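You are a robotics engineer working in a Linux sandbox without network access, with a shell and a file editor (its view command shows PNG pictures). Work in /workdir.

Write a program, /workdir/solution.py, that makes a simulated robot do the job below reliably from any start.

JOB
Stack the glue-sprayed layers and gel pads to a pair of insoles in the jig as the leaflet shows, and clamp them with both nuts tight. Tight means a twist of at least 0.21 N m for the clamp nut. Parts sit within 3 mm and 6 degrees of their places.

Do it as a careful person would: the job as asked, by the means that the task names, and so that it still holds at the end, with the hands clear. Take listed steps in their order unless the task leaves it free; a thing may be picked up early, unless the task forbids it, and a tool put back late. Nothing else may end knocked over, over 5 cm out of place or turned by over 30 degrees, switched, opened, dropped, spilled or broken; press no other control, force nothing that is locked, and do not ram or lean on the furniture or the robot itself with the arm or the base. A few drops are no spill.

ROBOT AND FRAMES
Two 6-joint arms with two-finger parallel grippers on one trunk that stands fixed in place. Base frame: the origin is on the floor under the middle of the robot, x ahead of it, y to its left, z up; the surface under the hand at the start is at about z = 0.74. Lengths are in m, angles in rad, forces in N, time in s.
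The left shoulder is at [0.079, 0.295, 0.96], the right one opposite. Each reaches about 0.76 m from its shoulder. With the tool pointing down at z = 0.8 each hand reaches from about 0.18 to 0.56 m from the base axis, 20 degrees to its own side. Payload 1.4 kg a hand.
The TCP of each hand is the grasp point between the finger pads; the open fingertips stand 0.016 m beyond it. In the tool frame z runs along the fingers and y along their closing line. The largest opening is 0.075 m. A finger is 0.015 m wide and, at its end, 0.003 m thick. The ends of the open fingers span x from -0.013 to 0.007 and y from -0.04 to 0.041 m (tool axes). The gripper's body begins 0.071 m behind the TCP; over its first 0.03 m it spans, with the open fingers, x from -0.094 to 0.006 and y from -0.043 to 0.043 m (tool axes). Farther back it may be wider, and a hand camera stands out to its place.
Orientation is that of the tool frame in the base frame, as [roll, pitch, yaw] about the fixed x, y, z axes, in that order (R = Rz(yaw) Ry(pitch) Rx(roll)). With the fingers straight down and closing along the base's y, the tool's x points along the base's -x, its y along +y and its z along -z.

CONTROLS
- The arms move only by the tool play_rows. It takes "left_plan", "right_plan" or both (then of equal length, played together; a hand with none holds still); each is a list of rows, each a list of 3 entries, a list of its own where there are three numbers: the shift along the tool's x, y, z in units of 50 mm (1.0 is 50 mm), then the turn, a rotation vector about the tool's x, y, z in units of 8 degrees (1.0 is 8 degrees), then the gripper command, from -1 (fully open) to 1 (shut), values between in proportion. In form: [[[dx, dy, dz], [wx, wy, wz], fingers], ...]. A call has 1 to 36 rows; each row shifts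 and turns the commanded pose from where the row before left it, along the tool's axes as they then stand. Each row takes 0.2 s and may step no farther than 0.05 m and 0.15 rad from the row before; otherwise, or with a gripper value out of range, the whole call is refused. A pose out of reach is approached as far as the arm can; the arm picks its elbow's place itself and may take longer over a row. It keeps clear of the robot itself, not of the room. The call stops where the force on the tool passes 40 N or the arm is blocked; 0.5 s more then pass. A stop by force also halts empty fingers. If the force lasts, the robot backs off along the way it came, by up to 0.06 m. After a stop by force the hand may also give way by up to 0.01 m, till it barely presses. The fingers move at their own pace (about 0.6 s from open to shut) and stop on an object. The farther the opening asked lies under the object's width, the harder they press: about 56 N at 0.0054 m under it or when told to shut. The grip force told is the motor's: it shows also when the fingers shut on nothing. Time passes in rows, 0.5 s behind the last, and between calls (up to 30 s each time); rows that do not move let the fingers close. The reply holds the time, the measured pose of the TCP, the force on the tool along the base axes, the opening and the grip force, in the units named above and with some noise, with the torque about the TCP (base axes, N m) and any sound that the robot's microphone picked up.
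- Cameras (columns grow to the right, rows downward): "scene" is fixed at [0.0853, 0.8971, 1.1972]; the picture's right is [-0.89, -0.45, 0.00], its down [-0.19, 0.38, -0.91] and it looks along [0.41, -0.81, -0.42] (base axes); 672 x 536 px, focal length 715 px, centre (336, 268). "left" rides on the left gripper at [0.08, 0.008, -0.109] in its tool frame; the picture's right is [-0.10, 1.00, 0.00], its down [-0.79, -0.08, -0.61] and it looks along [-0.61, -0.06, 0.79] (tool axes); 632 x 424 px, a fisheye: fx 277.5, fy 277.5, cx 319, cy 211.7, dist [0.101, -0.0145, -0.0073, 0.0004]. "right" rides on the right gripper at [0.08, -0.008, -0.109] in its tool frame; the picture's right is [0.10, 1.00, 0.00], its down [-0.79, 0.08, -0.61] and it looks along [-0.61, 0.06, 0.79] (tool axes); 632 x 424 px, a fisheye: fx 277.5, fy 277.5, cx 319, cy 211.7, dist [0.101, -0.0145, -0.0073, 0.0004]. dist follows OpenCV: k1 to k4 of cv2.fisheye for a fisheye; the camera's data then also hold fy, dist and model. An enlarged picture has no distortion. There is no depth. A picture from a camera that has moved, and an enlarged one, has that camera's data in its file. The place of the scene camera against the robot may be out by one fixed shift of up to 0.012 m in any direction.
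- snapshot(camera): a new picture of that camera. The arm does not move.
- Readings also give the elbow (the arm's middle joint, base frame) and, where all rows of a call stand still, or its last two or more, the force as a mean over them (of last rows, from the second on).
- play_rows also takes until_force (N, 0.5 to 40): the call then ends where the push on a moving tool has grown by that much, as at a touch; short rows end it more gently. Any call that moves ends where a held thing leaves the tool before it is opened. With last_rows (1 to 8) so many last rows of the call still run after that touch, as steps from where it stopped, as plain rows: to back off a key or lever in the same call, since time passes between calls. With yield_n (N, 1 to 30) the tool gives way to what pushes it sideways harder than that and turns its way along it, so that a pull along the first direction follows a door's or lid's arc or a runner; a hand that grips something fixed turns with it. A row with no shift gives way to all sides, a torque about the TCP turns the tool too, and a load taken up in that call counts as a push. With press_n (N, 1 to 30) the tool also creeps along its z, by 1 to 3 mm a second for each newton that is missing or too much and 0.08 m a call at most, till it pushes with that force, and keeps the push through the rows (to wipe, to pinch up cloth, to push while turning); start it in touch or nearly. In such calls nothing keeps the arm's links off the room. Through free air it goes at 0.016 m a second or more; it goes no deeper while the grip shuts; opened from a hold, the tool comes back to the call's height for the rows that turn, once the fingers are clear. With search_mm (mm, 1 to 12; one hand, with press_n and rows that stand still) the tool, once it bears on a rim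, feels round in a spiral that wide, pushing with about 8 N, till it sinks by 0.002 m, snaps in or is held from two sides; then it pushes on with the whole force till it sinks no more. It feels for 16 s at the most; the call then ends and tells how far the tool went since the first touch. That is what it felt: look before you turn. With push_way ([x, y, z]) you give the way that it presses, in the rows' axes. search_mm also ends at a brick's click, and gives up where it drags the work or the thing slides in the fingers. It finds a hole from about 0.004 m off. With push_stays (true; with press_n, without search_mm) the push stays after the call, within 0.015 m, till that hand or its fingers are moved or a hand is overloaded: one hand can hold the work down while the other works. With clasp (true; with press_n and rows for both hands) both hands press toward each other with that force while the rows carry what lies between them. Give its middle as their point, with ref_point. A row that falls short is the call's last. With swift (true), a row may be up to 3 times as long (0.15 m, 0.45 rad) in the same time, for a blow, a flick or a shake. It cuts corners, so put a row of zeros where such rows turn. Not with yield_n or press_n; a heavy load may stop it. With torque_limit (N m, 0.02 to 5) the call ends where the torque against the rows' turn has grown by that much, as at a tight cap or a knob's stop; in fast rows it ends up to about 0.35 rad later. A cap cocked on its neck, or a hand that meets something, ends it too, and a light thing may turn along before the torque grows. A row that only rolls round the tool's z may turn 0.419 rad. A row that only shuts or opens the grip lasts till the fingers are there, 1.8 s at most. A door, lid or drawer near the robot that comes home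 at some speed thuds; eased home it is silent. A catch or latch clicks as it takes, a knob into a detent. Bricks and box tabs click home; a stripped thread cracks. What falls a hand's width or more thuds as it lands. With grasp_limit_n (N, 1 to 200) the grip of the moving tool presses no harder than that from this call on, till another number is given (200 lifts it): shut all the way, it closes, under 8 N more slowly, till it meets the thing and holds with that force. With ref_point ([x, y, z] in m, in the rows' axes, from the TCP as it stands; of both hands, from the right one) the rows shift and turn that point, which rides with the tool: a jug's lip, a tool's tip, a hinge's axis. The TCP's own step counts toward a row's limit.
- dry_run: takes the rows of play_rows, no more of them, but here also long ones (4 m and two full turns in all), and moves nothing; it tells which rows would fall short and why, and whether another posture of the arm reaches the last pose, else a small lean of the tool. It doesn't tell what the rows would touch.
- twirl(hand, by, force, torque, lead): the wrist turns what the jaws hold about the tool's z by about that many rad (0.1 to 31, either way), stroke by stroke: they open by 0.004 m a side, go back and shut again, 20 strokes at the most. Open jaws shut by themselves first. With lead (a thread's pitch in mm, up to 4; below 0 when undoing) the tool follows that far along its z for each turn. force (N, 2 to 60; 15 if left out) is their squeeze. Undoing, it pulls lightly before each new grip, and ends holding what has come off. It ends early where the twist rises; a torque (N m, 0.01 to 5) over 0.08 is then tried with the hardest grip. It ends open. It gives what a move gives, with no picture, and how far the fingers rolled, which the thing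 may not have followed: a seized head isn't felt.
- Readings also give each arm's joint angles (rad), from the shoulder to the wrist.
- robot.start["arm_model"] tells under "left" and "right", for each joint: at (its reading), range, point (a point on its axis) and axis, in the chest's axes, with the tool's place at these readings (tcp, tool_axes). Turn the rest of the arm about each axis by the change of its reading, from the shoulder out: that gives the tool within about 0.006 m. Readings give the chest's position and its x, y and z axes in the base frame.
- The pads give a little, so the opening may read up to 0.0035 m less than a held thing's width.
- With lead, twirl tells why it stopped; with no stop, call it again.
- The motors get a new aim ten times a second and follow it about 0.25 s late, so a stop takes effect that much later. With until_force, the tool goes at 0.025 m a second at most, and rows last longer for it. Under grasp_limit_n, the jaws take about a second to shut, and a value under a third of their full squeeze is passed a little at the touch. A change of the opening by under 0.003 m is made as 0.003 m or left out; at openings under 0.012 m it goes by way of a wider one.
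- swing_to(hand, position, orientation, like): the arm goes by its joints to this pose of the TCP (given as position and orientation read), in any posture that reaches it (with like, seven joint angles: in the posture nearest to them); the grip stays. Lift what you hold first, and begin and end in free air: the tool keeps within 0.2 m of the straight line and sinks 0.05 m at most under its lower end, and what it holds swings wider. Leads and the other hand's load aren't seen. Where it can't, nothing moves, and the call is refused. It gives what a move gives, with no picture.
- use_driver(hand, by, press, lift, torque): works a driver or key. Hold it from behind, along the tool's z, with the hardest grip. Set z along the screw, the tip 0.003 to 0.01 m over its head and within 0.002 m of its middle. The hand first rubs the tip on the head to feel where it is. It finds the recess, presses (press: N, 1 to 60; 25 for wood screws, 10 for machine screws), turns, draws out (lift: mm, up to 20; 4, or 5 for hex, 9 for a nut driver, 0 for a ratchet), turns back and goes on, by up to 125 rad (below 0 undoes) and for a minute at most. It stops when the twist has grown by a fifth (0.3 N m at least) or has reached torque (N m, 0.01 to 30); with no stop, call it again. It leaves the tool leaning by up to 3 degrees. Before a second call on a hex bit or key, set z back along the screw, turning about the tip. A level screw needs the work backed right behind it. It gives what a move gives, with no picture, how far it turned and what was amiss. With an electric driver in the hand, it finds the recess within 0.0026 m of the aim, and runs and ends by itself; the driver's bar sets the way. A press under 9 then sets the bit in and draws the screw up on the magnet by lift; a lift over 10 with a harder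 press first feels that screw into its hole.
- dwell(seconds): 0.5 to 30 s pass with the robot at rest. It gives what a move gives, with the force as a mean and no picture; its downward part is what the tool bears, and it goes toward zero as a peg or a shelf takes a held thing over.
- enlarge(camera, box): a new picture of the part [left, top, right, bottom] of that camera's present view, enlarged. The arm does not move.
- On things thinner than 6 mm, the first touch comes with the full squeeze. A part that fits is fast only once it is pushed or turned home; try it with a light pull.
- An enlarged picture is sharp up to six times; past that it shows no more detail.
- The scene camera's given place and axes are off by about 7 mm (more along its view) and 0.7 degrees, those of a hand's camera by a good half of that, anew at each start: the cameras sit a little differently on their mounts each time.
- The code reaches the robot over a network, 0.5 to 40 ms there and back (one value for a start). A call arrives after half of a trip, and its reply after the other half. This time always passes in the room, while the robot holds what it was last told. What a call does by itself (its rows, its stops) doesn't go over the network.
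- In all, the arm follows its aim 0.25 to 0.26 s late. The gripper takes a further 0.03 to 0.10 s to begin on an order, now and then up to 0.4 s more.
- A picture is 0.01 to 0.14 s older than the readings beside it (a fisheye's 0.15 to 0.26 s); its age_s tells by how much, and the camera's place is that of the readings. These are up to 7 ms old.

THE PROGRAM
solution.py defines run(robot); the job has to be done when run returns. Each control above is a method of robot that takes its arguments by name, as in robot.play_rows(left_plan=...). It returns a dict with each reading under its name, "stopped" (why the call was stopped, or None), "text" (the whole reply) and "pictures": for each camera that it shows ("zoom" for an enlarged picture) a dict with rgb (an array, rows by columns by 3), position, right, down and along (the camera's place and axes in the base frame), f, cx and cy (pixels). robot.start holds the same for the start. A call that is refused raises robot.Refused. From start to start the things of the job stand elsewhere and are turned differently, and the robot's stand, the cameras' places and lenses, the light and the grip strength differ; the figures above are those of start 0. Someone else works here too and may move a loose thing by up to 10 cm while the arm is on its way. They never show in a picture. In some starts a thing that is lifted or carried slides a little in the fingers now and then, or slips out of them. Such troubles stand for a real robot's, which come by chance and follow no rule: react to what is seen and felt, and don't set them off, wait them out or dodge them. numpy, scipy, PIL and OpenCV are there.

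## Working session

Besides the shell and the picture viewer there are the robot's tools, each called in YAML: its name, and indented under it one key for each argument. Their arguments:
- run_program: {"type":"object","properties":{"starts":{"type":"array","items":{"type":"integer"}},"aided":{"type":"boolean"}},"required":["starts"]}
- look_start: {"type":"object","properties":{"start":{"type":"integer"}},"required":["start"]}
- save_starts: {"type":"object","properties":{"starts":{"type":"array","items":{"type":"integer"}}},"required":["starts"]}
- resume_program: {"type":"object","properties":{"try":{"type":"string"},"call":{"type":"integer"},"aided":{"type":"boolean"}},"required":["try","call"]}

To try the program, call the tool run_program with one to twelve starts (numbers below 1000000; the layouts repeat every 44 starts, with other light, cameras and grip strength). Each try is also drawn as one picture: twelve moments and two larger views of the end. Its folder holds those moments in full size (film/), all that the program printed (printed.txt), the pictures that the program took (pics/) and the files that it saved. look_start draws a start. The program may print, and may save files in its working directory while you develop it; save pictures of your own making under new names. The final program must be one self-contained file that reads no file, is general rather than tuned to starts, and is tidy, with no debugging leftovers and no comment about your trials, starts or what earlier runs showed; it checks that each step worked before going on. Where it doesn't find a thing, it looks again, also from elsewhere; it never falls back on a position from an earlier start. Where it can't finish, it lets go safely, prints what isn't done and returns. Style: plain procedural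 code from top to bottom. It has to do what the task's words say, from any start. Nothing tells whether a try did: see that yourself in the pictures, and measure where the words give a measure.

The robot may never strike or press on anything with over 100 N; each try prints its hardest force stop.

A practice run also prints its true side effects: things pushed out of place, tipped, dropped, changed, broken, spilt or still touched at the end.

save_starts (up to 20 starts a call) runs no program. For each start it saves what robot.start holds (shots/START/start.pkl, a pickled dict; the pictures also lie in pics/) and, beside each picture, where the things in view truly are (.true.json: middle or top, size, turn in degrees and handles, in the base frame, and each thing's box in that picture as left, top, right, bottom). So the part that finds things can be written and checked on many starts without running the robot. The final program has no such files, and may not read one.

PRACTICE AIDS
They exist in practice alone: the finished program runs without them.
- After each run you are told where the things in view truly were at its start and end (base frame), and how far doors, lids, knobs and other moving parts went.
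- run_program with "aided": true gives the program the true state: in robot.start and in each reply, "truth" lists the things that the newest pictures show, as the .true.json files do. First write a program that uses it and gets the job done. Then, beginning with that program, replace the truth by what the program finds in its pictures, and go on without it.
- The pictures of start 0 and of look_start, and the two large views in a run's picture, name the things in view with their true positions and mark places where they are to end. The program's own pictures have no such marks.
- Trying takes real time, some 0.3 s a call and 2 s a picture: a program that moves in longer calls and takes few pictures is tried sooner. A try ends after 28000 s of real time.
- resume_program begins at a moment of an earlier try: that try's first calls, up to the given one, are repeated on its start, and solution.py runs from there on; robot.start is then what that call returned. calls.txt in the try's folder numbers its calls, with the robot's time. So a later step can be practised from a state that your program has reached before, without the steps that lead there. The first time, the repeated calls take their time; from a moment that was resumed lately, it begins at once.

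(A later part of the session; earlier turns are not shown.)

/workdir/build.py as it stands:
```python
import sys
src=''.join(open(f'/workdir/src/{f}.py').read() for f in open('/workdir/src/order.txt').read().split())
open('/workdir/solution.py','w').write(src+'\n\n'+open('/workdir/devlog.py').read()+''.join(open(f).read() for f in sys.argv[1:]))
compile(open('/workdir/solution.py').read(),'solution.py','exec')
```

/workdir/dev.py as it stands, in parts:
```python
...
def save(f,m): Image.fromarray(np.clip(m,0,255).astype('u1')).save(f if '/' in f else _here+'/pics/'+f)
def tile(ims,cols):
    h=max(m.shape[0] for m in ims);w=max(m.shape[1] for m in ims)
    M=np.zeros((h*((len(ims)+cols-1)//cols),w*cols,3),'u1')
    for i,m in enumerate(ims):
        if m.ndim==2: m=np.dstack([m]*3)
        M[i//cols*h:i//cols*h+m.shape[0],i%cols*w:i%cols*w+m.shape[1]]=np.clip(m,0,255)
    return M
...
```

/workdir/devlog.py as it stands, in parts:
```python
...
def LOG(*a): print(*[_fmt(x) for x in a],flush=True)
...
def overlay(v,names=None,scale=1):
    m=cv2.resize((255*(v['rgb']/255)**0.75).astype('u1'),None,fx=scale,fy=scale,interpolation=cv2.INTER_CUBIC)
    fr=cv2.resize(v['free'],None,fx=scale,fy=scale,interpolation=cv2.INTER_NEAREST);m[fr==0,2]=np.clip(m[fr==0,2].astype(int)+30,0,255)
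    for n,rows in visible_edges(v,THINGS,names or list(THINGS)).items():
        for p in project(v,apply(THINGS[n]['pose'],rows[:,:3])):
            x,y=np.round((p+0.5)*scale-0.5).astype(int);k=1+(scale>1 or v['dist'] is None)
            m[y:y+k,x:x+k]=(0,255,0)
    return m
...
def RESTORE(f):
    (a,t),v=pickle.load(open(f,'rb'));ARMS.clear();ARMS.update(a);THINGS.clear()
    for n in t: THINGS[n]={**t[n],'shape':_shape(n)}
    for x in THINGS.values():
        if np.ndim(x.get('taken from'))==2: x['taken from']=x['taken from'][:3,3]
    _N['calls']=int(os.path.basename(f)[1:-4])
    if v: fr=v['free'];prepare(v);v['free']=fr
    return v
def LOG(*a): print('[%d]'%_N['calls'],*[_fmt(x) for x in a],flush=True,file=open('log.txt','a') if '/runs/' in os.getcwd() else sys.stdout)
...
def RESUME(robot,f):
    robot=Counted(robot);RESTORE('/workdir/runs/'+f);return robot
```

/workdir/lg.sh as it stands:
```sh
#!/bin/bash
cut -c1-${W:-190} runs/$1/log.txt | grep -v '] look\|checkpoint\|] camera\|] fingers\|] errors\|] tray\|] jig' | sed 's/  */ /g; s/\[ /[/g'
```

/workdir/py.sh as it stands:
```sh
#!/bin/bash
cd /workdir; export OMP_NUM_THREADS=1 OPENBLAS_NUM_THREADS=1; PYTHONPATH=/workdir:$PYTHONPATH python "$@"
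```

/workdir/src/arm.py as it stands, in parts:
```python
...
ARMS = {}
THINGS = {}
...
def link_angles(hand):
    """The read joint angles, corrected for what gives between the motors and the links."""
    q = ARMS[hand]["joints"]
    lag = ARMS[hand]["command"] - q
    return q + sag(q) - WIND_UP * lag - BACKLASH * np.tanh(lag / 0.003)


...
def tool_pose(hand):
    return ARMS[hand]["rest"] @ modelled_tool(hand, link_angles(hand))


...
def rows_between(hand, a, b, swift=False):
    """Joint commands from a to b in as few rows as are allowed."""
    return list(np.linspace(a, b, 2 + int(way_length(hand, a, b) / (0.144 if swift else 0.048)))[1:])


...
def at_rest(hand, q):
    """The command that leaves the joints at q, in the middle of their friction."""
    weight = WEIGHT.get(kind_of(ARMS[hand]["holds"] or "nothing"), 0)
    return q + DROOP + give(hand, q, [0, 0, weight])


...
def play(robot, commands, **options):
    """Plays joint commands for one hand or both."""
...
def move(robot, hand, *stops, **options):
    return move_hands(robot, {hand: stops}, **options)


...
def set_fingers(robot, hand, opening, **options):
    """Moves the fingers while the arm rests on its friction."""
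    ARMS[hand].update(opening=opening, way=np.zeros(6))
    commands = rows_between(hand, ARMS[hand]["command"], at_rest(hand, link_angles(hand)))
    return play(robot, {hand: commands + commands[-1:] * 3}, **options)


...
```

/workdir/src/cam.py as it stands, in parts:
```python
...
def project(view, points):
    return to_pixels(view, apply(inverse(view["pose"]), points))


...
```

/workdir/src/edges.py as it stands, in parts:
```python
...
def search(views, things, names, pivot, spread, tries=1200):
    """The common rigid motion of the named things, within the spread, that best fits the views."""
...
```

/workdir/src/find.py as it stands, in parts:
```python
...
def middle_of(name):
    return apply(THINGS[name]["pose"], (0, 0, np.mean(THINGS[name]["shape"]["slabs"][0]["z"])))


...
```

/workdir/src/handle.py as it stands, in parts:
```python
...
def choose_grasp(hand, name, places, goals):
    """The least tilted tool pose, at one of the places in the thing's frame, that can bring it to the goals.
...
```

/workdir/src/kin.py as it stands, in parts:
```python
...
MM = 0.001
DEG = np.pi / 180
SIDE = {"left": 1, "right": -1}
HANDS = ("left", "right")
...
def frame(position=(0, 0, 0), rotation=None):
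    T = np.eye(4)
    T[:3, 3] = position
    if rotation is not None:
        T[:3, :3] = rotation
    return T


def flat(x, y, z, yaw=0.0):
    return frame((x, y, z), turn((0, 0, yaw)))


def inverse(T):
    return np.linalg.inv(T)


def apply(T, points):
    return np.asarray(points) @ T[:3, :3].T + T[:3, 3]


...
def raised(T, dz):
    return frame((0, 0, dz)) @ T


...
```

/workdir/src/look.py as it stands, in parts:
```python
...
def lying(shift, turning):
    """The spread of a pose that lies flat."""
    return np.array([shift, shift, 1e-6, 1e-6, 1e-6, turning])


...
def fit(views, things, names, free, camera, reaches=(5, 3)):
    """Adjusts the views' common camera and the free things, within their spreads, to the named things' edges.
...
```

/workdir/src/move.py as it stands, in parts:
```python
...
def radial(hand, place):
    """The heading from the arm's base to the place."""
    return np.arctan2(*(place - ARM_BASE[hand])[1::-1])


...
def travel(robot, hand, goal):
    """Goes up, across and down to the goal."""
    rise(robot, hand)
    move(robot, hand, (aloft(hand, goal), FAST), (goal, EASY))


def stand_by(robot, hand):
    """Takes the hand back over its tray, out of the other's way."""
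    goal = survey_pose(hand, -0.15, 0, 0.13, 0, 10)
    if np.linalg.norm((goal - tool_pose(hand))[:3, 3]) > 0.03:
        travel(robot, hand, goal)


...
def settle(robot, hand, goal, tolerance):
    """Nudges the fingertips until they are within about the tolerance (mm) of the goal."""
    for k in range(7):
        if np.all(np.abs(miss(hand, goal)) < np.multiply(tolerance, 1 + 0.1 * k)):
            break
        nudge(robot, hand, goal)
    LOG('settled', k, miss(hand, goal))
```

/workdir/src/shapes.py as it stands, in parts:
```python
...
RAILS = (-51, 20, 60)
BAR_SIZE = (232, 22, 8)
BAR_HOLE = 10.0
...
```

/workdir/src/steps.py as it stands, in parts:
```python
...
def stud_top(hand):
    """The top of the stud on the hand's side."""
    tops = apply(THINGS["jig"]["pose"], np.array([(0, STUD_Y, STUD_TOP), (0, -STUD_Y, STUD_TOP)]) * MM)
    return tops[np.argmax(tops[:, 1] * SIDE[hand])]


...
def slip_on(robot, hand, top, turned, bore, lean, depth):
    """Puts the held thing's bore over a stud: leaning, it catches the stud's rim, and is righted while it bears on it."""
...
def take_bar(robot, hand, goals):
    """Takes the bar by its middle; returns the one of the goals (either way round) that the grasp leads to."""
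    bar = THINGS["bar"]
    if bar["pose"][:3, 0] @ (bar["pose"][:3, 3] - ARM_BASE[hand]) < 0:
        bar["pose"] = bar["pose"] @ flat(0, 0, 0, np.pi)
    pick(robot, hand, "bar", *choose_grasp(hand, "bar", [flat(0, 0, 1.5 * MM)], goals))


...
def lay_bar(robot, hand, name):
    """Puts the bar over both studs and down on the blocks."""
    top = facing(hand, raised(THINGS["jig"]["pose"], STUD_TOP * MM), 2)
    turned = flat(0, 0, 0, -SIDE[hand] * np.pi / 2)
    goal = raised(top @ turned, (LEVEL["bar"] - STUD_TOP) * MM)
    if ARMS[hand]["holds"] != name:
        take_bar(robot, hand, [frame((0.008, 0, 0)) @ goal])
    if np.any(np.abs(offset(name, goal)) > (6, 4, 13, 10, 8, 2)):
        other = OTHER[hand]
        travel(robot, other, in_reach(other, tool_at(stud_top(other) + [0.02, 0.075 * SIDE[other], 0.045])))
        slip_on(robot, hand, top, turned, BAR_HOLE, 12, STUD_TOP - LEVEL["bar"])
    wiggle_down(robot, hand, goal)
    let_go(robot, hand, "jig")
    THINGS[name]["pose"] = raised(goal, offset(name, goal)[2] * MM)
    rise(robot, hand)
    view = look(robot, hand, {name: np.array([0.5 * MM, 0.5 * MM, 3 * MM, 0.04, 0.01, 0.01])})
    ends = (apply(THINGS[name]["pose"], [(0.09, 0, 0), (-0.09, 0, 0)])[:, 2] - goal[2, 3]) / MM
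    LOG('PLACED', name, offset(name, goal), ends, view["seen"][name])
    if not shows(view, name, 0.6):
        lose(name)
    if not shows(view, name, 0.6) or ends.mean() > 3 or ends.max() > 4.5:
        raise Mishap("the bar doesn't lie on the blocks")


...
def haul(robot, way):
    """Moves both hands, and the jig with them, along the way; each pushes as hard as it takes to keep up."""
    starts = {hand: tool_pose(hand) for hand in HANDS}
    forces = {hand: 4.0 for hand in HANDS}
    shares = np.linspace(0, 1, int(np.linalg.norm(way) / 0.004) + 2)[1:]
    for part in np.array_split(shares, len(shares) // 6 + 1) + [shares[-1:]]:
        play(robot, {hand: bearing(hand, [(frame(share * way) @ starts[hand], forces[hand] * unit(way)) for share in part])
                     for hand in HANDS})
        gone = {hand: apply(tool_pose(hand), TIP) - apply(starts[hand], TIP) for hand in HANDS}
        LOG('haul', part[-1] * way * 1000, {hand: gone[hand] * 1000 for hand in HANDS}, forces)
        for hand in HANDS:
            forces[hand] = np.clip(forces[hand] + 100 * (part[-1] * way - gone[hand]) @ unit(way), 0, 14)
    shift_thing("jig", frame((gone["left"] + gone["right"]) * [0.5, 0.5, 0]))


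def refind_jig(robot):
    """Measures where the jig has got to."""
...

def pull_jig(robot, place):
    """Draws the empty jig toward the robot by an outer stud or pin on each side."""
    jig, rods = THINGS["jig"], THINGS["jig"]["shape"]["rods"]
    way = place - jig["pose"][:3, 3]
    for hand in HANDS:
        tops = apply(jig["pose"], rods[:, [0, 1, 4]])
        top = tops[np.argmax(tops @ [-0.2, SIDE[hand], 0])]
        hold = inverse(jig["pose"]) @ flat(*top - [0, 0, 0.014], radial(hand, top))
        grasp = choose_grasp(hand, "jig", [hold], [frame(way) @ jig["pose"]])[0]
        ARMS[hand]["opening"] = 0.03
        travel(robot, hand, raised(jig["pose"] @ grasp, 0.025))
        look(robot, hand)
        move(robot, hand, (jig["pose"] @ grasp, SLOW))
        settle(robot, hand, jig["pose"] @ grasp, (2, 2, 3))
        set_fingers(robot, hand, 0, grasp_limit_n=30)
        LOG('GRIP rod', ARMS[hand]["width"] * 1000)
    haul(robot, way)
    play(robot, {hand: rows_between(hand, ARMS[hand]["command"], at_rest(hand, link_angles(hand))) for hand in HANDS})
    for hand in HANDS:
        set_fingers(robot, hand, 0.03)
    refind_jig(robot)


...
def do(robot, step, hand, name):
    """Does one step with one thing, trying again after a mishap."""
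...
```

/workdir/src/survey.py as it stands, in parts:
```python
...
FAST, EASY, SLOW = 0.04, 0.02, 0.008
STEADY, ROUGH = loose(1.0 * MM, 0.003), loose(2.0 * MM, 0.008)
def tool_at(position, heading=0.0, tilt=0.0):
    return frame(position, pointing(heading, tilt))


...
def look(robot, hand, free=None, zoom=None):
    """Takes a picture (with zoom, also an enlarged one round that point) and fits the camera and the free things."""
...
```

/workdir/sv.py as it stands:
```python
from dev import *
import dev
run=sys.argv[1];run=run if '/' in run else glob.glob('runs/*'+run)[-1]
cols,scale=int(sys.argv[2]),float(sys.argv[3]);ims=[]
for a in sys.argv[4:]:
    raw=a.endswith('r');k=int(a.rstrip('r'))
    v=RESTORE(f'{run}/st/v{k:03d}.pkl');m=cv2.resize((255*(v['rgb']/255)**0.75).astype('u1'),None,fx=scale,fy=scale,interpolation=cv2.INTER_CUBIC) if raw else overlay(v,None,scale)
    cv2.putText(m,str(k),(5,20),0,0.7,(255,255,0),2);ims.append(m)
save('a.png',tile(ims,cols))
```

resume_program:
  try: "036_start22"
  call: 459

```text
start 22: the program crashed; ended at 1136 s after 111 calls; force stops 1, the hardest at 40 N; side effects: layup jig is still touched; picture: runs/043_start22/film.png
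truly, at the start (base frame, m): lay-up jig middle [0.595, 0.01, 0.772], turned -90.0 degrees; left-foot fibre board middle [0.627, 0.209, 0.758], turned -91.0 degrees; left-foot cut-out foam layer middle [0.629, 0.309, 0.759], turned -91.0 degrees; left-foot top cover middle [0.63, 0.409, 0.758], turned -91.0 degrees; left-foot press block middle [0.465, 0.256, 0.756], turned -1.0 degrees; heel gel pad middle [0.502, 0.43, 0.758], turned -91.0 degrees; arch gel pad middle [0.434, 0.441, 0.758], turned -91.0 degrees; ball gel pad middle [0.429, 0.391, 0.758], turned -91.0 degrees; toe gel pad middle [0.498, 0.383, 0.758], turned -91.0 degrees; right-foot fibre board middle [0.617, -0.212, 0.758], turned -95.0 degrees; right-foot cut-out foam layer middle [0.609, -0.312, 0.759], turned -95.0 degrees; right-foot top cover middle [0.601, -0.412, 0.758], turned -95.0 degrees; right-foot press block middle [0.452, -0.244, 0.756], turned 175.0 degrees; heel gel pad middle [0.472, -0.42, 0.758], turned -95.0 degrees; arch gel pad middle [0.403, -0.425, 0.758], turned -95.0 degrees; ball gel pad middle [0.402, -0.375, 0.758], turned -95.0 degrees
truly, at the end (base frame, m): lay-up jig middle [0.482, 0.017, 0.772], turned -89.0 degrees; left-foot fibre board middle [0.48, 0.07, 0.755], turned -89.0 degrees; left-foot cut-out foam layer middle [0.481, 0.07, 0.759], turned -89.0 degrees; left-foot top cover middle [0.481, 0.07, 0.763], turned -89.0 degrees; left-foot press block middle [0.482, 0.068, 0.772], turned -89.0 degrees; right-foot fibre board middle [0.482, -0.034, 0.755], turned -89.0 degrees; right-foot cut-out foam layer middle [0.482, -0.035, 0.759], turned -89.0 degrees; right-foot top cover middle [0.484, -0.035, 0.763], turned -89.0 degrees; right-foot press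 block middle [0.483, -0.036, 0.772], turned -89.0 degrees; clamp bar middle [0.482, 0.017, 0.783], turned -89.0 degrees; clamp nut middle [0.48, 0.12, 0.798], turned -54.0 degrees; clamp nut middle [0.395, -0.497, 0.748], turned -160.0 degrees; left-foot layer board middle [0.562, 0.304, 0.748], turned -91.0 degrees; right-foot layer board middle [0.544, -0.301, 0.748], turned -95.0 degrees; mailer right front ear middle [0.507, -0.101, 0.413], turned to -0.0 degrees (shut 90.0, open 0.0); mailer left front ear middle [0.507, 0.121, 0.413], turned to -0.0 degrees (shut 90.0, open 0.0)
truly, parts that move: mailer left front ear turns from 90 (shut) to 0 (open) degrees: -0 at the start, -0 to -0 on the way, -0 at the end; mailer left inner wall turns from 90 (shut) to 0 (open) degrees: -0 at the start, -0 to -0 on the way, -0 at the end; mailer front wall turns from 90 (shut) to 0 (open) degrees: 0 at the start, 0 to 0 on the way, 0 at the end; mailer right front ear turns from 90 (shut) to 0 (open) degrees: -0 at the start, -0 to -0 on the way, -0 at the end
Trying again: the bar hasn't gone over the stud
Traceback (most recent call last):
  File "solution.py", line 2083, in run
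    push_jig(robot,np.array([0.595,THINGS['jig']['pose'][1,3],TABLE]))
    ~~~~~~~~^^^^^^^^^^^^^^^^^^^^^^^^^^^^^^^^^^^^^^^^^^^^^^^^^^^^^^^^^^
  File "solution.py", line 1946, in push_jig
    haul(robot, way)
    ~~~~^^^^^^^^^^^^
  File "solution.py", line 1886, in haul
    play(robot, {hand: bearing(hand, [(frame(share * way) @ starts[hand], forces[hand] * unit(way)) for share in part])
    ~~~~^^^^^^^^^^^^^^^^^^^^^^^^^^^^^^^^^^^^^^^^^^^^^^^^^^^^^^^^^^^^^^^^^^^^^^^^^^^^^^^^^^^^^^^^^^^^^^^^^^^^^^^^^^^^^^^
  File "solution.py", line 732, in play
    raise Mishap(reply["stopped"])
<run_path>.Mishap: stopped in row 7 (left hand): the force on the tool passed its limit at 40 N (the readings are from after the stop); the commanded pose is now the measured one
```

```bash
cd /workdir; W=150 ./lg.sh 043_start22 | grep -v settled | tail -70; grep checkpoint runs/043_start22/log.txt
```

```text
[459] grasp bar 18.00 0.00
[461] BEFORE bar 271/0.80
[463] GRIP bar 21.40
[467] LOAD bar 130/0.83 [-0.5 -0.0 0.9 0.0 -0.4 0.0] 21.40
[468] WATCH bar:415/0.64 [-0.5 0.6 1.9 -0.4 1.0 0.2]
[470] LOAD bar 131/0.74 [-1.5 0.5 3.0 0.0 0.9 0.0] 21.40
[471] WATCH bar:423/0.64 [1.1 0.1 -0.2 -0.6 0.1 0.4]
[472] slip [-5.2 -1.1 -1.1 -9.4 -9.1 89.6]
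[473] slip [3.2 -1.7 0.5 -9.7 -9.8 89.7]
[474] slip [4.1 -1.3 -1.8 -0.7 -0.2 89.9]
[475] slip [3.3 -1.2 -2.4 -0.6 -0.7 89.6]
[475] MISHAP the bar hasn't gone over the stud
[480] LOAD bar 132/0.83 [-4.5 0.2 2.7 0.0 1.0 0.0] 21.40
[481] WATCH bar:410/0.66 [3.9 0.4 0.1 -0.9 0.7 0.1]
[483] LOAD bar 129/0.71 [-0.8 0.4 2.3 0.0 1.7 0.0] 21.40
[484] WATCH bar:423/0.57 [-0.1 0.2 0.1 -0.6 -0.0 -0.1]
[486] slip [-3.9 -0.1 -1.7 -9.5 -9.6 89.7]
[487] slip [-0.5 -0.3 -6.1 -9.3 -8.8 89.8]
[488] slip [-0.3 -0.2 -6.7 0.0 0.3 90.0]
[489] slip [-1.0 -0.5 -17.8 0.1 0.5 89.9]
[490] wiggle [-0.3 0.3 -0.9 0.5 0.0 -0.1]
[493] PLACED bar [0.3 0.1 -3.2 -0.1 -1.5 0.0] [-0.8 -5.5] 178/0.88
[494] nut grasp 6.95 45.00 89.84
[496] BEFORE left nut 133/0.81
[500] GRIP left nut 27.20
[500] nut lean left 30.00
[503] LOAD left nut 87/1.00 [-1.6 -0.2 1.2 0.0 0.7 -0.0] 27.20
[504] PUT left nut [1.8 -0.7 -0.5 0.0 -0.2 0.0]
[507] STOOD left nut 133/0.98 [2.2 -0.8 0.0]
[510] BEFORE left nut 133/0.98
[516] GRIP left nut 27.20
[519] LOAD left nut 91/0.93 [0.2 -0.3 1.3 0.0 -0.8 0.0] 27.20
[521] LOAD left nut 91/0.99 [0.2 -0.4 1.6 0.0 -0.4 0.0] 27.20
[525] slip [-4.8 0.4 -1.8 0.2 -15.6 0.1]
[526] slip [0.8 -0.4 -4.6 0.5 -15.8 0.1]
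[527] slip [0.9 -0.4 -6.6 0.5 0.3 0.3]
[528] slip [0.5 -0.2 -10.1 0.4 0.3 0.1]
[529] stroke 27.20 [4.2 -5.0 0.8] 0.11 [1.4 -1.1 -1.1]
[533] NUT 133/0.93 [-0.8 1.2 54.2] [494 18.3] 4.24 1.29 35.78
[535] stroke 27.20 [4.8 -4.1 -0.2] 0.08 [-0.6 0.6 -2.4]
[539] stroke 27.20 [4.8 -4.5 0.5] 0.10 [2.2 0.7 -1.5]
[542] NUT 133/0.96 [-0.7 1.1 53.0] [495 18.6] 4.20 1.44 35.84
[544] stroke 28.60 [5.5 -4.5 -0.3] 0.06 [-0.4 -0.0 -1.3]
[548] stroke 29.20 [5.2 -3.2 -0.6] 0.07 [-1.5 0.1 -1.5]
[551] NUT 139/0.89 [-0.7 1.0 52.0] [495 18.6] 4.21 1.56 35.84
[553] stroke 28.20 [5.1 -2.8 -1.3] 0.08 [-0.5 0.3 -2.1]
[557] stroke 27.20 [4.9 -3.3 -1.5] 0.05 [-0.3 0.4 -1.7]
[560] NUT 139/0.97 [-0.6 1.2 50.2] [495 18.7] 4.21 1.73 35.90
[569] haul [19.9 0.0 0.0] left:[-0.7 0.4 -2.2] right:[-0.5 -3.3 -1.8] left:4.00 right:4.00
[570] SAID (stopped in row 7 (left hand): the force on the tool passed its limit at 40 N (the readings are from after the stop); the commanded pose is
[493] === checkpoint bar clock 972.20 real 135 cpu 5
[560] === checkpoint left nut clock 1107.90 real 434 cpu 8
```

```bash
cd /workdir && grep -h "haul\|grasp jig" runs/033_start22/log.txt runs/033_start26/log.txt | cut -c1-140; tail -3 runs/043_start22/log.txt | cut -c1-300; ./py.sh sv.py 043_start22 2 1.3 471 484 519 $(ls runs/043_start22/st | tail -1 | cut -c2-4)
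```

```text
[114] grasp jig 24.00 0.00
[120] grasp jig 26.00 0.00
[126] haul [-23.7 -0.0 0.0] left:[-14.0 -1.4 0.2] right:[-12.5 0.9 0.3] left:4.00 right:4.00
[127] haul [-43.4 -0.0 0.0] left:[-37.1 -2.2 -0.1] right:[-33.9 0.2 -0.2] left:4.96 right:5.12
[128] haul [-63.2 -0.0 0.0] left:[-60.9 -2.0 -0.3] right:[-58.9 0.0 -0.1] left:5.59 right:6.07
[129] haul [-82.9 -0.0 0.0] left:[-81.6 -2.7 -0.3] right:[-80.4 -0.7 -0.2] left:5.82 right:6.49
[130] haul [-103 -0.0 0.0] left:[-101 -2.3 -0.4] right:[-99.5 -0.6 -0.5] left:5.95 right:6.74
[131] haul [-122 -0.0 0.0] left:[-122 -2.2 -0.3] right:[-120 -0.3 -0.3] left:6.16 right:7.06
[132] haul [-122 -0.0 0.0] left:[-124 -2.6 -0.7] right:[-122 -0.7 -0.7] left:6.22 right:7.32
[80] grasp jig 40.00 0.00
[84] grasp jig 30.00 0.00
[91] haul [-23.8 -0.2 0.0] left:[-15.5 0.8 0.5] right:[-16.9 0.5 0.5] left:4.00 right:4.00
[92] haul [-47.5 -0.3 0.0] left:[-41.2 0.3 0.2] right:[-43.6 0.1 0.1] left:4.83 right:4.69
[93] haul [-71.3 -0.5 0.0] left:[-65.6 -0.6 -0.1] right:[-68.8 -1.1 -0.4] left:5.46 right:5.08
[94] haul [-91.1 -0.6 0.0] left:[-88.4 -1.0 -0.1] right:[-91.2 -1.1 -0.3] left:6.03 right:5.33
[95] haul [-111 -0.7 0.0] left:[-108 -1.2 -0.2] right:[-110 -1.4 -0.4] left:6.30 right:5.33
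[96] haul [-131 -0.9 0.0] left:[-129 -0.8 -0.2] right:[-131 -1.2 -0.7] left:6.63 right:5.40
[97] haul [-131 -0.9 0.0] left:[-131 -0.6 -0.3] right:[-134 -1.7 -0.8] left:6.84 right:5.42
[567] look right [0.6 -0.8 1.0 4.1 -0.6 6.3] Lboard:123/0.97 Lfoam:130/0.57 Lcover:136/0.90 Lblock:177/0.87 Rtray:187/0.94 Rboard:79/0.89 Rfoam:80/0.66 Rcover:78/0.94 Rblock:107/0.70 Lnut:168/0.75 ODD jig:314/0.33 bar:169/0.31
[569] haul [19.9 0.0 0.0] left:[-0.7 0.4 -2.2] right:[-0.5 -3.3 -1.8] left:4.00 right:4.00
[570] SAID (stopped in row 7 (left hand): the force on the tool passed its limit at 40 N (the readings are from after the stop); the commanded pose is now the measured one)
```

View /workdir/runs/043_start22/film.png

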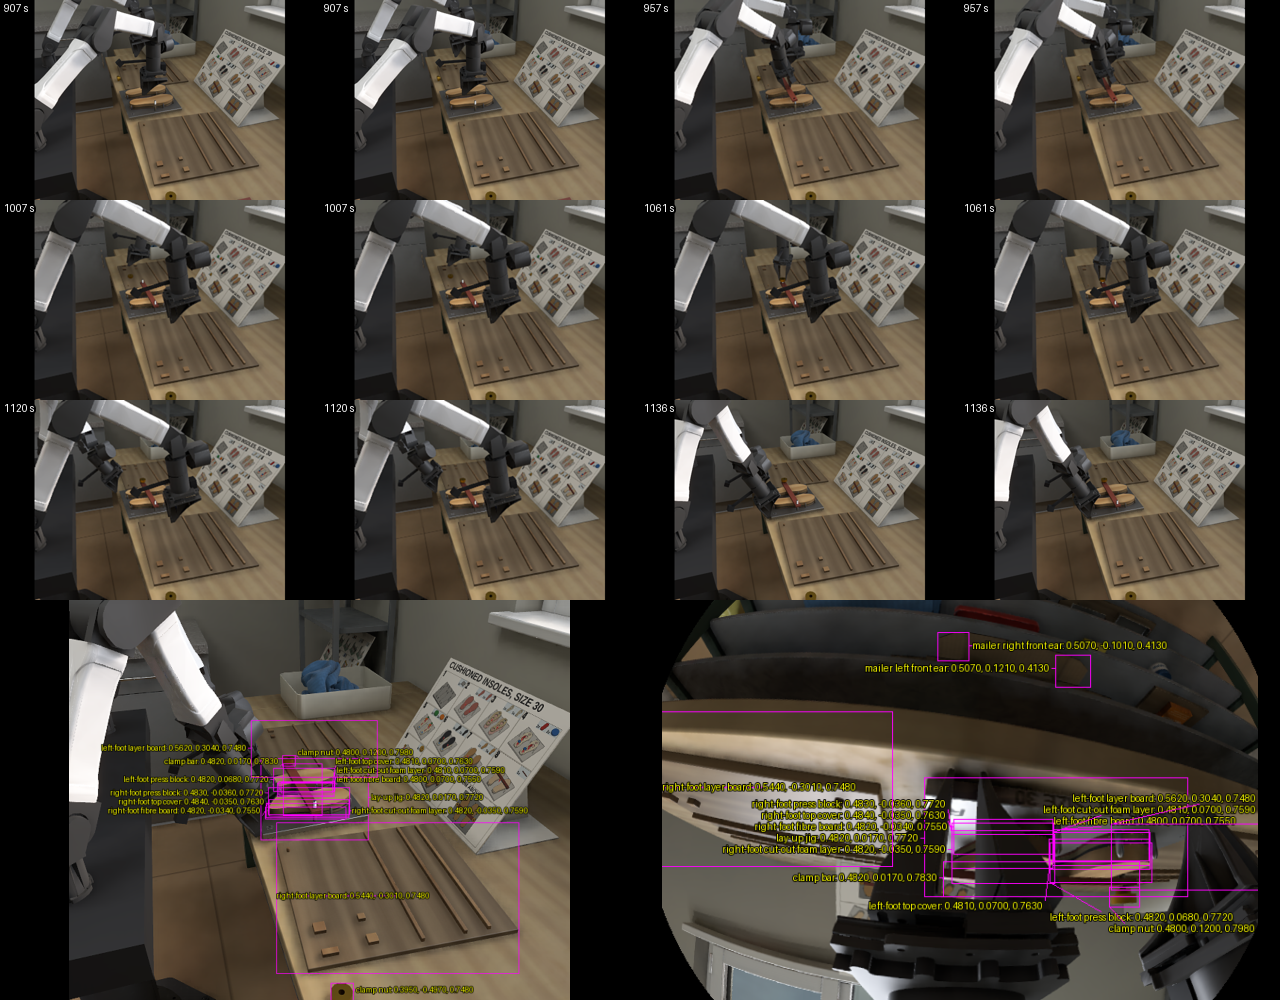

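```bash
cd /workdir && cat > /tmp/a.py <<'E'
from dev import *
import dev
ims=[]
for k in (493,519,533):
    v=RESTORE(f'runs/043_start22/st/v{k}.pkl');h=v['hand']
    THINGS['bar']['pose']=raised(THINGS['jig']['pose'],0.039)@flat(0,0,0,np.pi/2)
    s=fit([v],THINGS,['jig','left tray','right tray','left block','right block'],{'jig':lying(1*MM,0.005),'left block':lying(1*MM,0.01),'right block':lying(1*MM,0.01)},ROUGH,(7,4,3,3))[0]
    LOG(k,s)
    m=overlay(v,None,4)
    pts=[(0.103,0,0.008),(-0.05 if k==493 else -0.103 if k==519 else 0.03,0,0.008)]
    for p in pts:
        c=np.clip((project(v,apply(THINGS['bar']['pose'],p))*4).astype(int),240,[2528-240,1696-240])
        ims.append(m[c[1]-240:c[1]+240,c[0]-240:c[0]+240])
save('a.png',tile(ims[::2]+ims[1::2],3))
E
./py.sh /tmp/a.py; grep -h -A12 '"clamp bar"' shots/*/pics/*.true.json | tr -d ' \n' | cut -c1-600
```

```text
[493] 493 jig:270/0.83 Ltray:112/0.98 Lblock:203/0.96 Rblock:163/0.91
[519] 519 jig:221/0.79 Ltray:117/0.99 Rtray:114/0.93 Lblock:149/0.96 Rblock:205/0.93
[533] 533 jig:147/0.81 Ltray:87/0.93 Lblock:138/0.96 Rblock:53/0.87
```

View /workdir/pics/a.png

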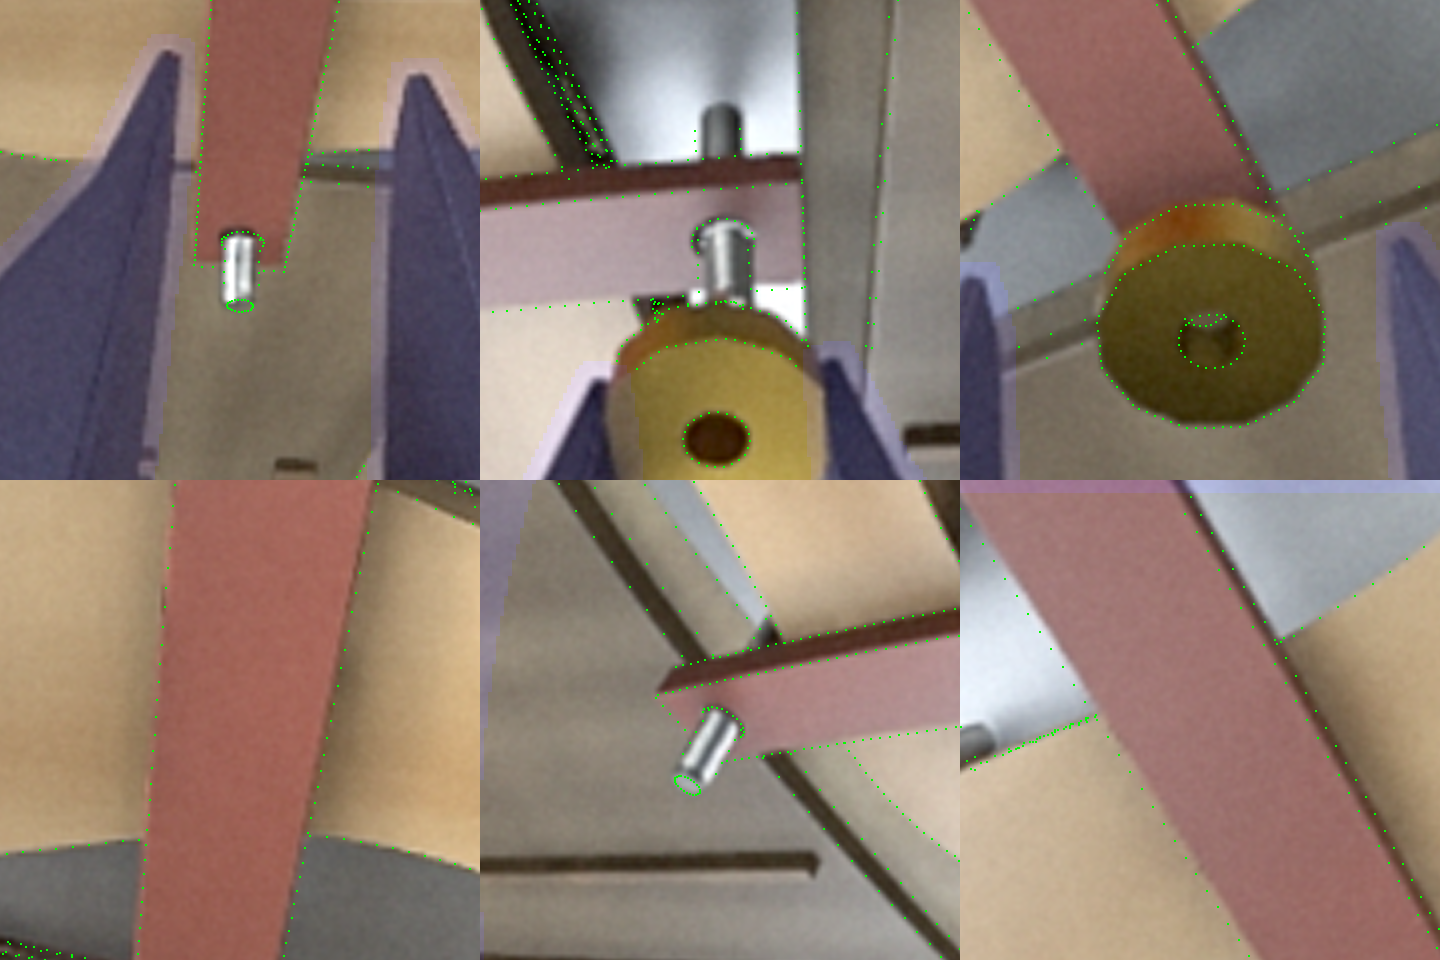

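```bash
cd /workdir && cat > ed.py <<'E'
def sub(f,a,b,n=1):
    f='/workdir/src/'+f+'.py' if '.' not in f else f
    s=open(f).read();assert a in s,(f,a);open(f,'w').write(s.replace(a,b) if n==0 else s.replace(a,b,n))
def put(f,name,text):
    "replace top-level function"
    import re
    f='/workdir/src/'+f+'.py';s=open(f).read();a=s.index('def '+name+'(')
    m=re.search(r'\n\n\n(?=\S)',s[a:]);b=a+m.end() if m else len(s)
    open(f,'w').write((s[:a]+(text.strip('\n')+'\n\n\n' if text.strip() else '')+s[b:]).rstrip('\n')+'\n')
E
python - <<'E'
from ed import *
sub('shapes','BAR_SIZE = (232, 22, 8)','BAR_SIZE = (232, 21.6, 8)')
sub('steps','tool_at(stud_top(other) + [0.02, 0.075 * SIDE[other], 0.045])))','tool_at(stud_top(other) + [-0.03, 0.07 * SIDE[other], 0.04], SIDE[other] * 45 * DEG)))')
sub('steps','slip_on(robot, hand, top, turned, BAR_HOLE, 12,','slip_on(robot, hand, top, turned, BAR_HOLE, 18,')
put('steps','push_jig','')
put('steps','pull_jig','''
def slide_jig(robot, place):
    """Slides the jig to the place, by a nut or an outer stud or pin on each side."""
    jig, rods = THINGS["jig"], THINGS["jig"]["shape"]["rods"]
    way = place - jig["pose"][:3, 3]
    for hand in HANDS:
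        stand_by(robot, hand)
    for hand in HANDS:
        tops = apply(jig["pose"], rods[:, [0, 1, 4]])
        spot, opening, squeeze = tops[np.argmax(tops @ [-0.2, SIDE[hand], 0])] - [0, 0, 0.014], 0.03, 30
        if THINGS[hand + " nut"]["on"] == "jig":
            spot, opening, squeeze = middle_of(hand + " nut") - [0, 0, 0.007], 0.048, 20
        hold = inverse(jig["pose"]) @ flat(*spot, radial(hand, spot))
        grasp = choose_grasp(hand, "jig", [hold], [frame(way) @ jig["pose"]])[0]
        ARMS[hand]["opening"] = opening
        travel(robot, hand, raised(jig["pose"] @ grasp, 0.025))
        look(robot, hand)
        move(robot, hand, (jig["pose"] @ grasp, SLOW))
        settle(robot, hand, jig["pose"] @ grasp, (2, 2, 2))
        set_fingers(robot, hand, 0, grasp_limit_n=squeeze)
        LOG('GRIP rod', ARMS[hand]["width"] * 1000)
    haul(robot, way)
    play(robot, {hand: rows_between(hand, ARMS[hand]["command"], at_rest(hand, link_angles(hand))) for hand in HANDS})
    for hand in HANDS:
        set_fingers(robot, hand, ARMS[hand]["width"] + 0.024)
    refind_jig(robot)
''')
sub('steps','pull_jig(robot, place)','slide_jig(robot, place)')
sub('steps','''    """Moves both hands, and the jig with them, along the way; each pushes as hard as it takes to keep up."""
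    starts = {hand: tool_pose(hand) for hand in HANDS}''','''    """Moves both hands, and the jig with them, along the way; each pushes as hard as it takes to keep up.

    They keep a slight clockwise twist, so that they can't slacken a nut.
    """
    starts = {hand: tool_pose(hand) @ flat(0, 0, 0, 0.03) for hand in HANDS}''')
E
cat > exp/n7.py <<'E'
def run(robot):
    robot=RESUME(robot,'036_start22/st/c459.pkl')
    for k in range(4):
        do(robot, lay_bar, "right", "bar")
        if k<3:
            take_bar(robot,'right',[THINGS['bar']['pose']]);move(robot,'right',(raised(tool_pose('right'),0.035),SLOW))
E
python build.py exp/n7.py
```

```text
(no output)
```

resume_program:
  try: "036_start22"
  call: 459

```text
start 22: the program ran to its end; ended at 1143 s after 125 calls; force stops 0; side effects: none; picture: runs/044_start22/film.png
truly, at the start (base frame, m): lay-up jig middle [0.595, 0.01, 0.772], turned -90.0 degrees; left-foot fibre board middle [0.627, 0.209, 0.758], turned -91.0 degrees; left-foot cut-out foam layer middle [0.629, 0.309, 0.759], turned -91.0 degrees; left-foot top cover middle [0.63, 0.409, 0.758], turned -91.0 degrees; left-foot press block middle [0.465, 0.256, 0.756], turned -1.0 degrees; heel gel pad middle [0.502, 0.43, 0.758], turned -91.0 degrees; arch gel pad middle [0.434, 0.441, 0.758], turned -91.0 degrees; ball gel pad middle [0.429, 0.391, 0.758], turned -91.0 degrees; toe gel pad middle [0.498, 0.383, 0.758], turned -91.0 degrees; right-foot fibre board middle [0.617, -0.212, 0.758], turned -95.0 degrees; right-foot cut-out foam layer middle [0.609, -0.312, 0.759], turned -95.0 degrees; right-foot top cover middle [0.601, -0.412, 0.758], turned -95.0 degrees; right-foot press block middle [0.452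, -0.244, 0.756], turned 175.0 degrees; heel gel pad middle [0.472, -0.42, 0.758], turned -95.0 degrees; arch gel pad middle [0.403, -0.425, 0.758], turned -95.0 degrees; ball gel pad middle [0.402, -0.375, 0.758], turned -95.0 degrees
truly, at the end (base frame, m): lay-up jig middle [0.473, 0.017, 0.772], turned -90.0 degrees; left-foot fibre board middle [0.472, 0.069, 0.755], turned -90.0 degrees; left-foot cut-out foam layer middle [0.472, 0.07, 0.759], turned -89.0 degrees; left-foot top cover middle [0.473, 0.07, 0.763], turned -89.0 degrees; left-foot press block middle [0.474, 0.068, 0.772], turned -90.0 degrees; right-foot fibre board middle [0.473, -0.035, 0.755], turned -89.0 degrees; right-foot cut-out foam layer middle [0.473, -0.035, 0.759], turned -90.0 degrees; right-foot top cover middle [0.475, -0.036, 0.763], turned -89.0 degrees; right-foot press block middle [0.474, -0.036, 0.772], turned -89.0 degrees; clamp bar middle [0.473, 0.016, 0.783], turned -90.0 degrees; clamp nut middle [0.378, 0.274, 0.754], turned 93.0 degrees; clamp nut middle [0.395, -0.497, 0.748], turned -160.0 degrees; left-foot layer board middle [0.562, 0.304, 0.748], turned -91.0 degrees; right-foot layer board middle [0.544, -0.301, 0.748], turned -95.0 degrees; lay-up leaflet middle [0.847, -0.068, 0.873], turned -91.0 degrees
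Trying again: the bar hasn't gone over the stud
Trying again: the bar hasn't gone over the stud
```

```bash
cd /workdir; W=150 ./lg.sh 044_start22 | grep -v settled | tail -70; grep checkpoint runs/044_start22/log.txt
```

```text
[463] GRIP bar 21.40
[467] LOAD bar 127/0.88 [0.4 0.1 -0.3 0.0 0.3 0.0] 21.40
[468] WATCH bar:258/0.88 [-1.0 0.2 0.4 -2.5 -0.1 0.6]
[470] LOAD bar 129/0.85 [-1.3 0.2 0.5 0.0 0.6 0.0] 21.40
[471] WATCH bar:261/0.87 [0.8 0.3 -0.2 -2.7 -0.3 0.6]
[474] slip [-2.5 -1.5 0.7 -14.2 -14.1 89.2]
[475] slip [2.9 0.3 2.4 -14.2 -14.7 89.2]
[476] slip [4.1 -0.2 0.7 -0.3 -0.9 90.1]
[477] slip [3.7 -0.6 -0.1 -0.2 -1.3 89.7]
[477] MISHAP the bar hasn't gone over the stud
[482] LOAD bar 128/0.89 [-1.0 0.2 0.1 0.0 1.1 0.0] 21.40
[483] WATCH bar:252/0.90 [0.8 0.3 -0.0 -2.4 -0.1 0.3]
[485] LOAD bar 128/0.87 [-0.8 0.2 0.0 0.0 1.1 0.0] 21.40
[486] WATCH bar:261/0.88 [0.4 0.4 0.4 -3.2 0.0 0.6]
[488] slip [-4.2 -0.3 -0.5 -14.0 -14.1 89.2]
[489] slip [0.0 1.3 -2.0 -13.6 -14.5 89.4]
[490] slip [0.4 1.5 -5.9 0.3 -0.2 90.2]
[491] slip [-0.3 0.5 -15.9 0.4 -0.3 90.0]
[492] wiggle [1.2 -0.3 0.7 0.0 -0.4 0.3]
[495] PLACED bar [0.4 0.5 0.7 -0.1 -1.1 0.2] [2.5 -1.1] 150/0.82
[495] grasp bar 14.00 0.00
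[497] BEFORE bar 261/0.78
[499] GRIP bar 21.80
[505] LOAD bar 161/0.78 [-6.3 -0.0 -1.2 0.0 0.5 0.0] 21.80
[506] WATCH bar:252/0.88 [2.5 0.3 0.7 -1.8 0.9 0.3]
[508] LOAD bar 130/0.88 [-5.1 0.2 -0.3 0.0 1.4 0.0] 21.80
[509] WATCH bar:263/0.87 [0.9 0.3 -0.2 -2.5 -0.2 0.5]
[511] slip [-4.7 0.0 -1.0 -13.8 -14.1 89.4]
[512] slip [-0.2 1.2 -0.3 -13.8 -14.5 89.2]
[513] slip [0.1 0.8 -6.8 0.6 0.3 90.1]
[514] slip [-0.4 0.7 -16.0 0.4 -0.0 90.1]
[515] wiggle [0.9 -0.6 8.8 0.2 -0.4 -0.1]
[516] wiggle [1.3 -0.1 0.8 0.3 -0.3 0.1]
[519] PLACED bar [0.5 -0.2 0.8 -0.1 -1.0 -0.2] [2.3 -0.7] 243/0.88
[519] grasp bar 16.00 0.00
[521] BEFORE bar 180/0.87
[524] GRIP bar 21.40
[530] LOAD bar 129/0.89 [-4.6 0.2 1.5 0.0 1.2 0.0] 21.40
[531] WATCH bar:252/0.89 [-0.4 0.2 0.7 -1.5 0.1 0.1]
[533] LOAD bar 135/0.85 [-5.6 0.3 2.1 0.0 1.4 0.0] 21.40
[534] WATCH bar:262/0.90 [0.1 0.4 -0.0 -2.6 -0.4 0.4]
[536] slip [-3.4 -0.8 -1.0 -14.0 -14.0 89.2]
[537] slip [-0.9 1.4 -0.4 -13.4 -14.3 89.4]
[538] slip [-0.2 1.5 -6.5 0.7 0.2 90.1]
[539] slip [0.7 -0.0 -15.8 0.6 -0.1 89.9]
[540] wiggle [1.4 -0.2 8.9 0.5 -0.7 -0.1]
[541] wiggle [1.0 -0.0 0.7 0.3 -0.6 0.1]
[544] PLACED bar [0.5 -0.1 -0.2 -0.1 -1.3 0.2] [1.9 -2.3] 180/0.86
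[544] grasp bar 16.00 0.00
[546] BEFORE bar 242/0.84
[549] GRIP bar 21.40
[555] LOAD bar 161/0.78 [-1.2 -0.1 -1.1 0.0 0.9 0.0] 21.40
[556] WATCH bar:250/0.89 [3.0 0.5 -0.1 -2.4 0.6 1.1]
[558] LOAD bar 161/0.84 [1.2 0.1 -0.8 0.0 1.8 0.0] 21.40
[559] WATCH bar:262/0.87 [0.4 0.4 0.2 -1.9 -0.3 0.9]
[562] slip [-5.2 -2.4 -0.7 -13.9 -13.9 89.2]
[563] slip [2.7 -2.8 1.9 -14.2 -14.3 88.9]
[564] slip [5.0 -3.0 0.2 -0.2 -0.5 89.9]
[565] slip [3.9 -2.5 -0.2 -0.2 -1.0 89.7]
[565] MISHAP the bar hasn't gone over the stud
[570] LOAD bar 128/0.88 [1.1 0.1 -1.0 0.0 2.1 0.0] 21.40
[571] WATCH bar:252/0.89 [0.5 0.2 -0.1 -2.1 -0.0 0.7]
[573] LOAD bar 127/0.87 [0.8 0.2 -0.9 0.0 2.2 0.0] 21.40
[574] WATCH bar:258/0.88 [1.9 0.6 0.7 -2.1 0.4 0.4]
[577] slip [-4.6 -0.9 -0.1 -13.9 -13.8 89.2]
[578] slip [0.5 0.8 -0.3 -14.1 -14.4 89.2]
[579] slip [0.5 0.9 -5.6 0.5 0.1 90.2]
[580] slip [0.9 -0.0 -15.9 0.4 -0.1 90.1]
[581] wiggle [1.3 0.3 1.4 0.3 -0.8 0.2]
[584] PLACED bar [0.4 0.6 1.0 -0.2 -0.9 0.2] [2.4 -0.4] 166/0.84
[495] === checkpoint bar clock 974.40 real 145 cpu 4
[519] === checkpoint bar clock 1023.90 real 260 cpu 5
[544] === checkpoint bar clock 1073.80 real 374 cpu 7
[584] === checkpoint bar clock 1142.20 real 514 cpu 11
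```

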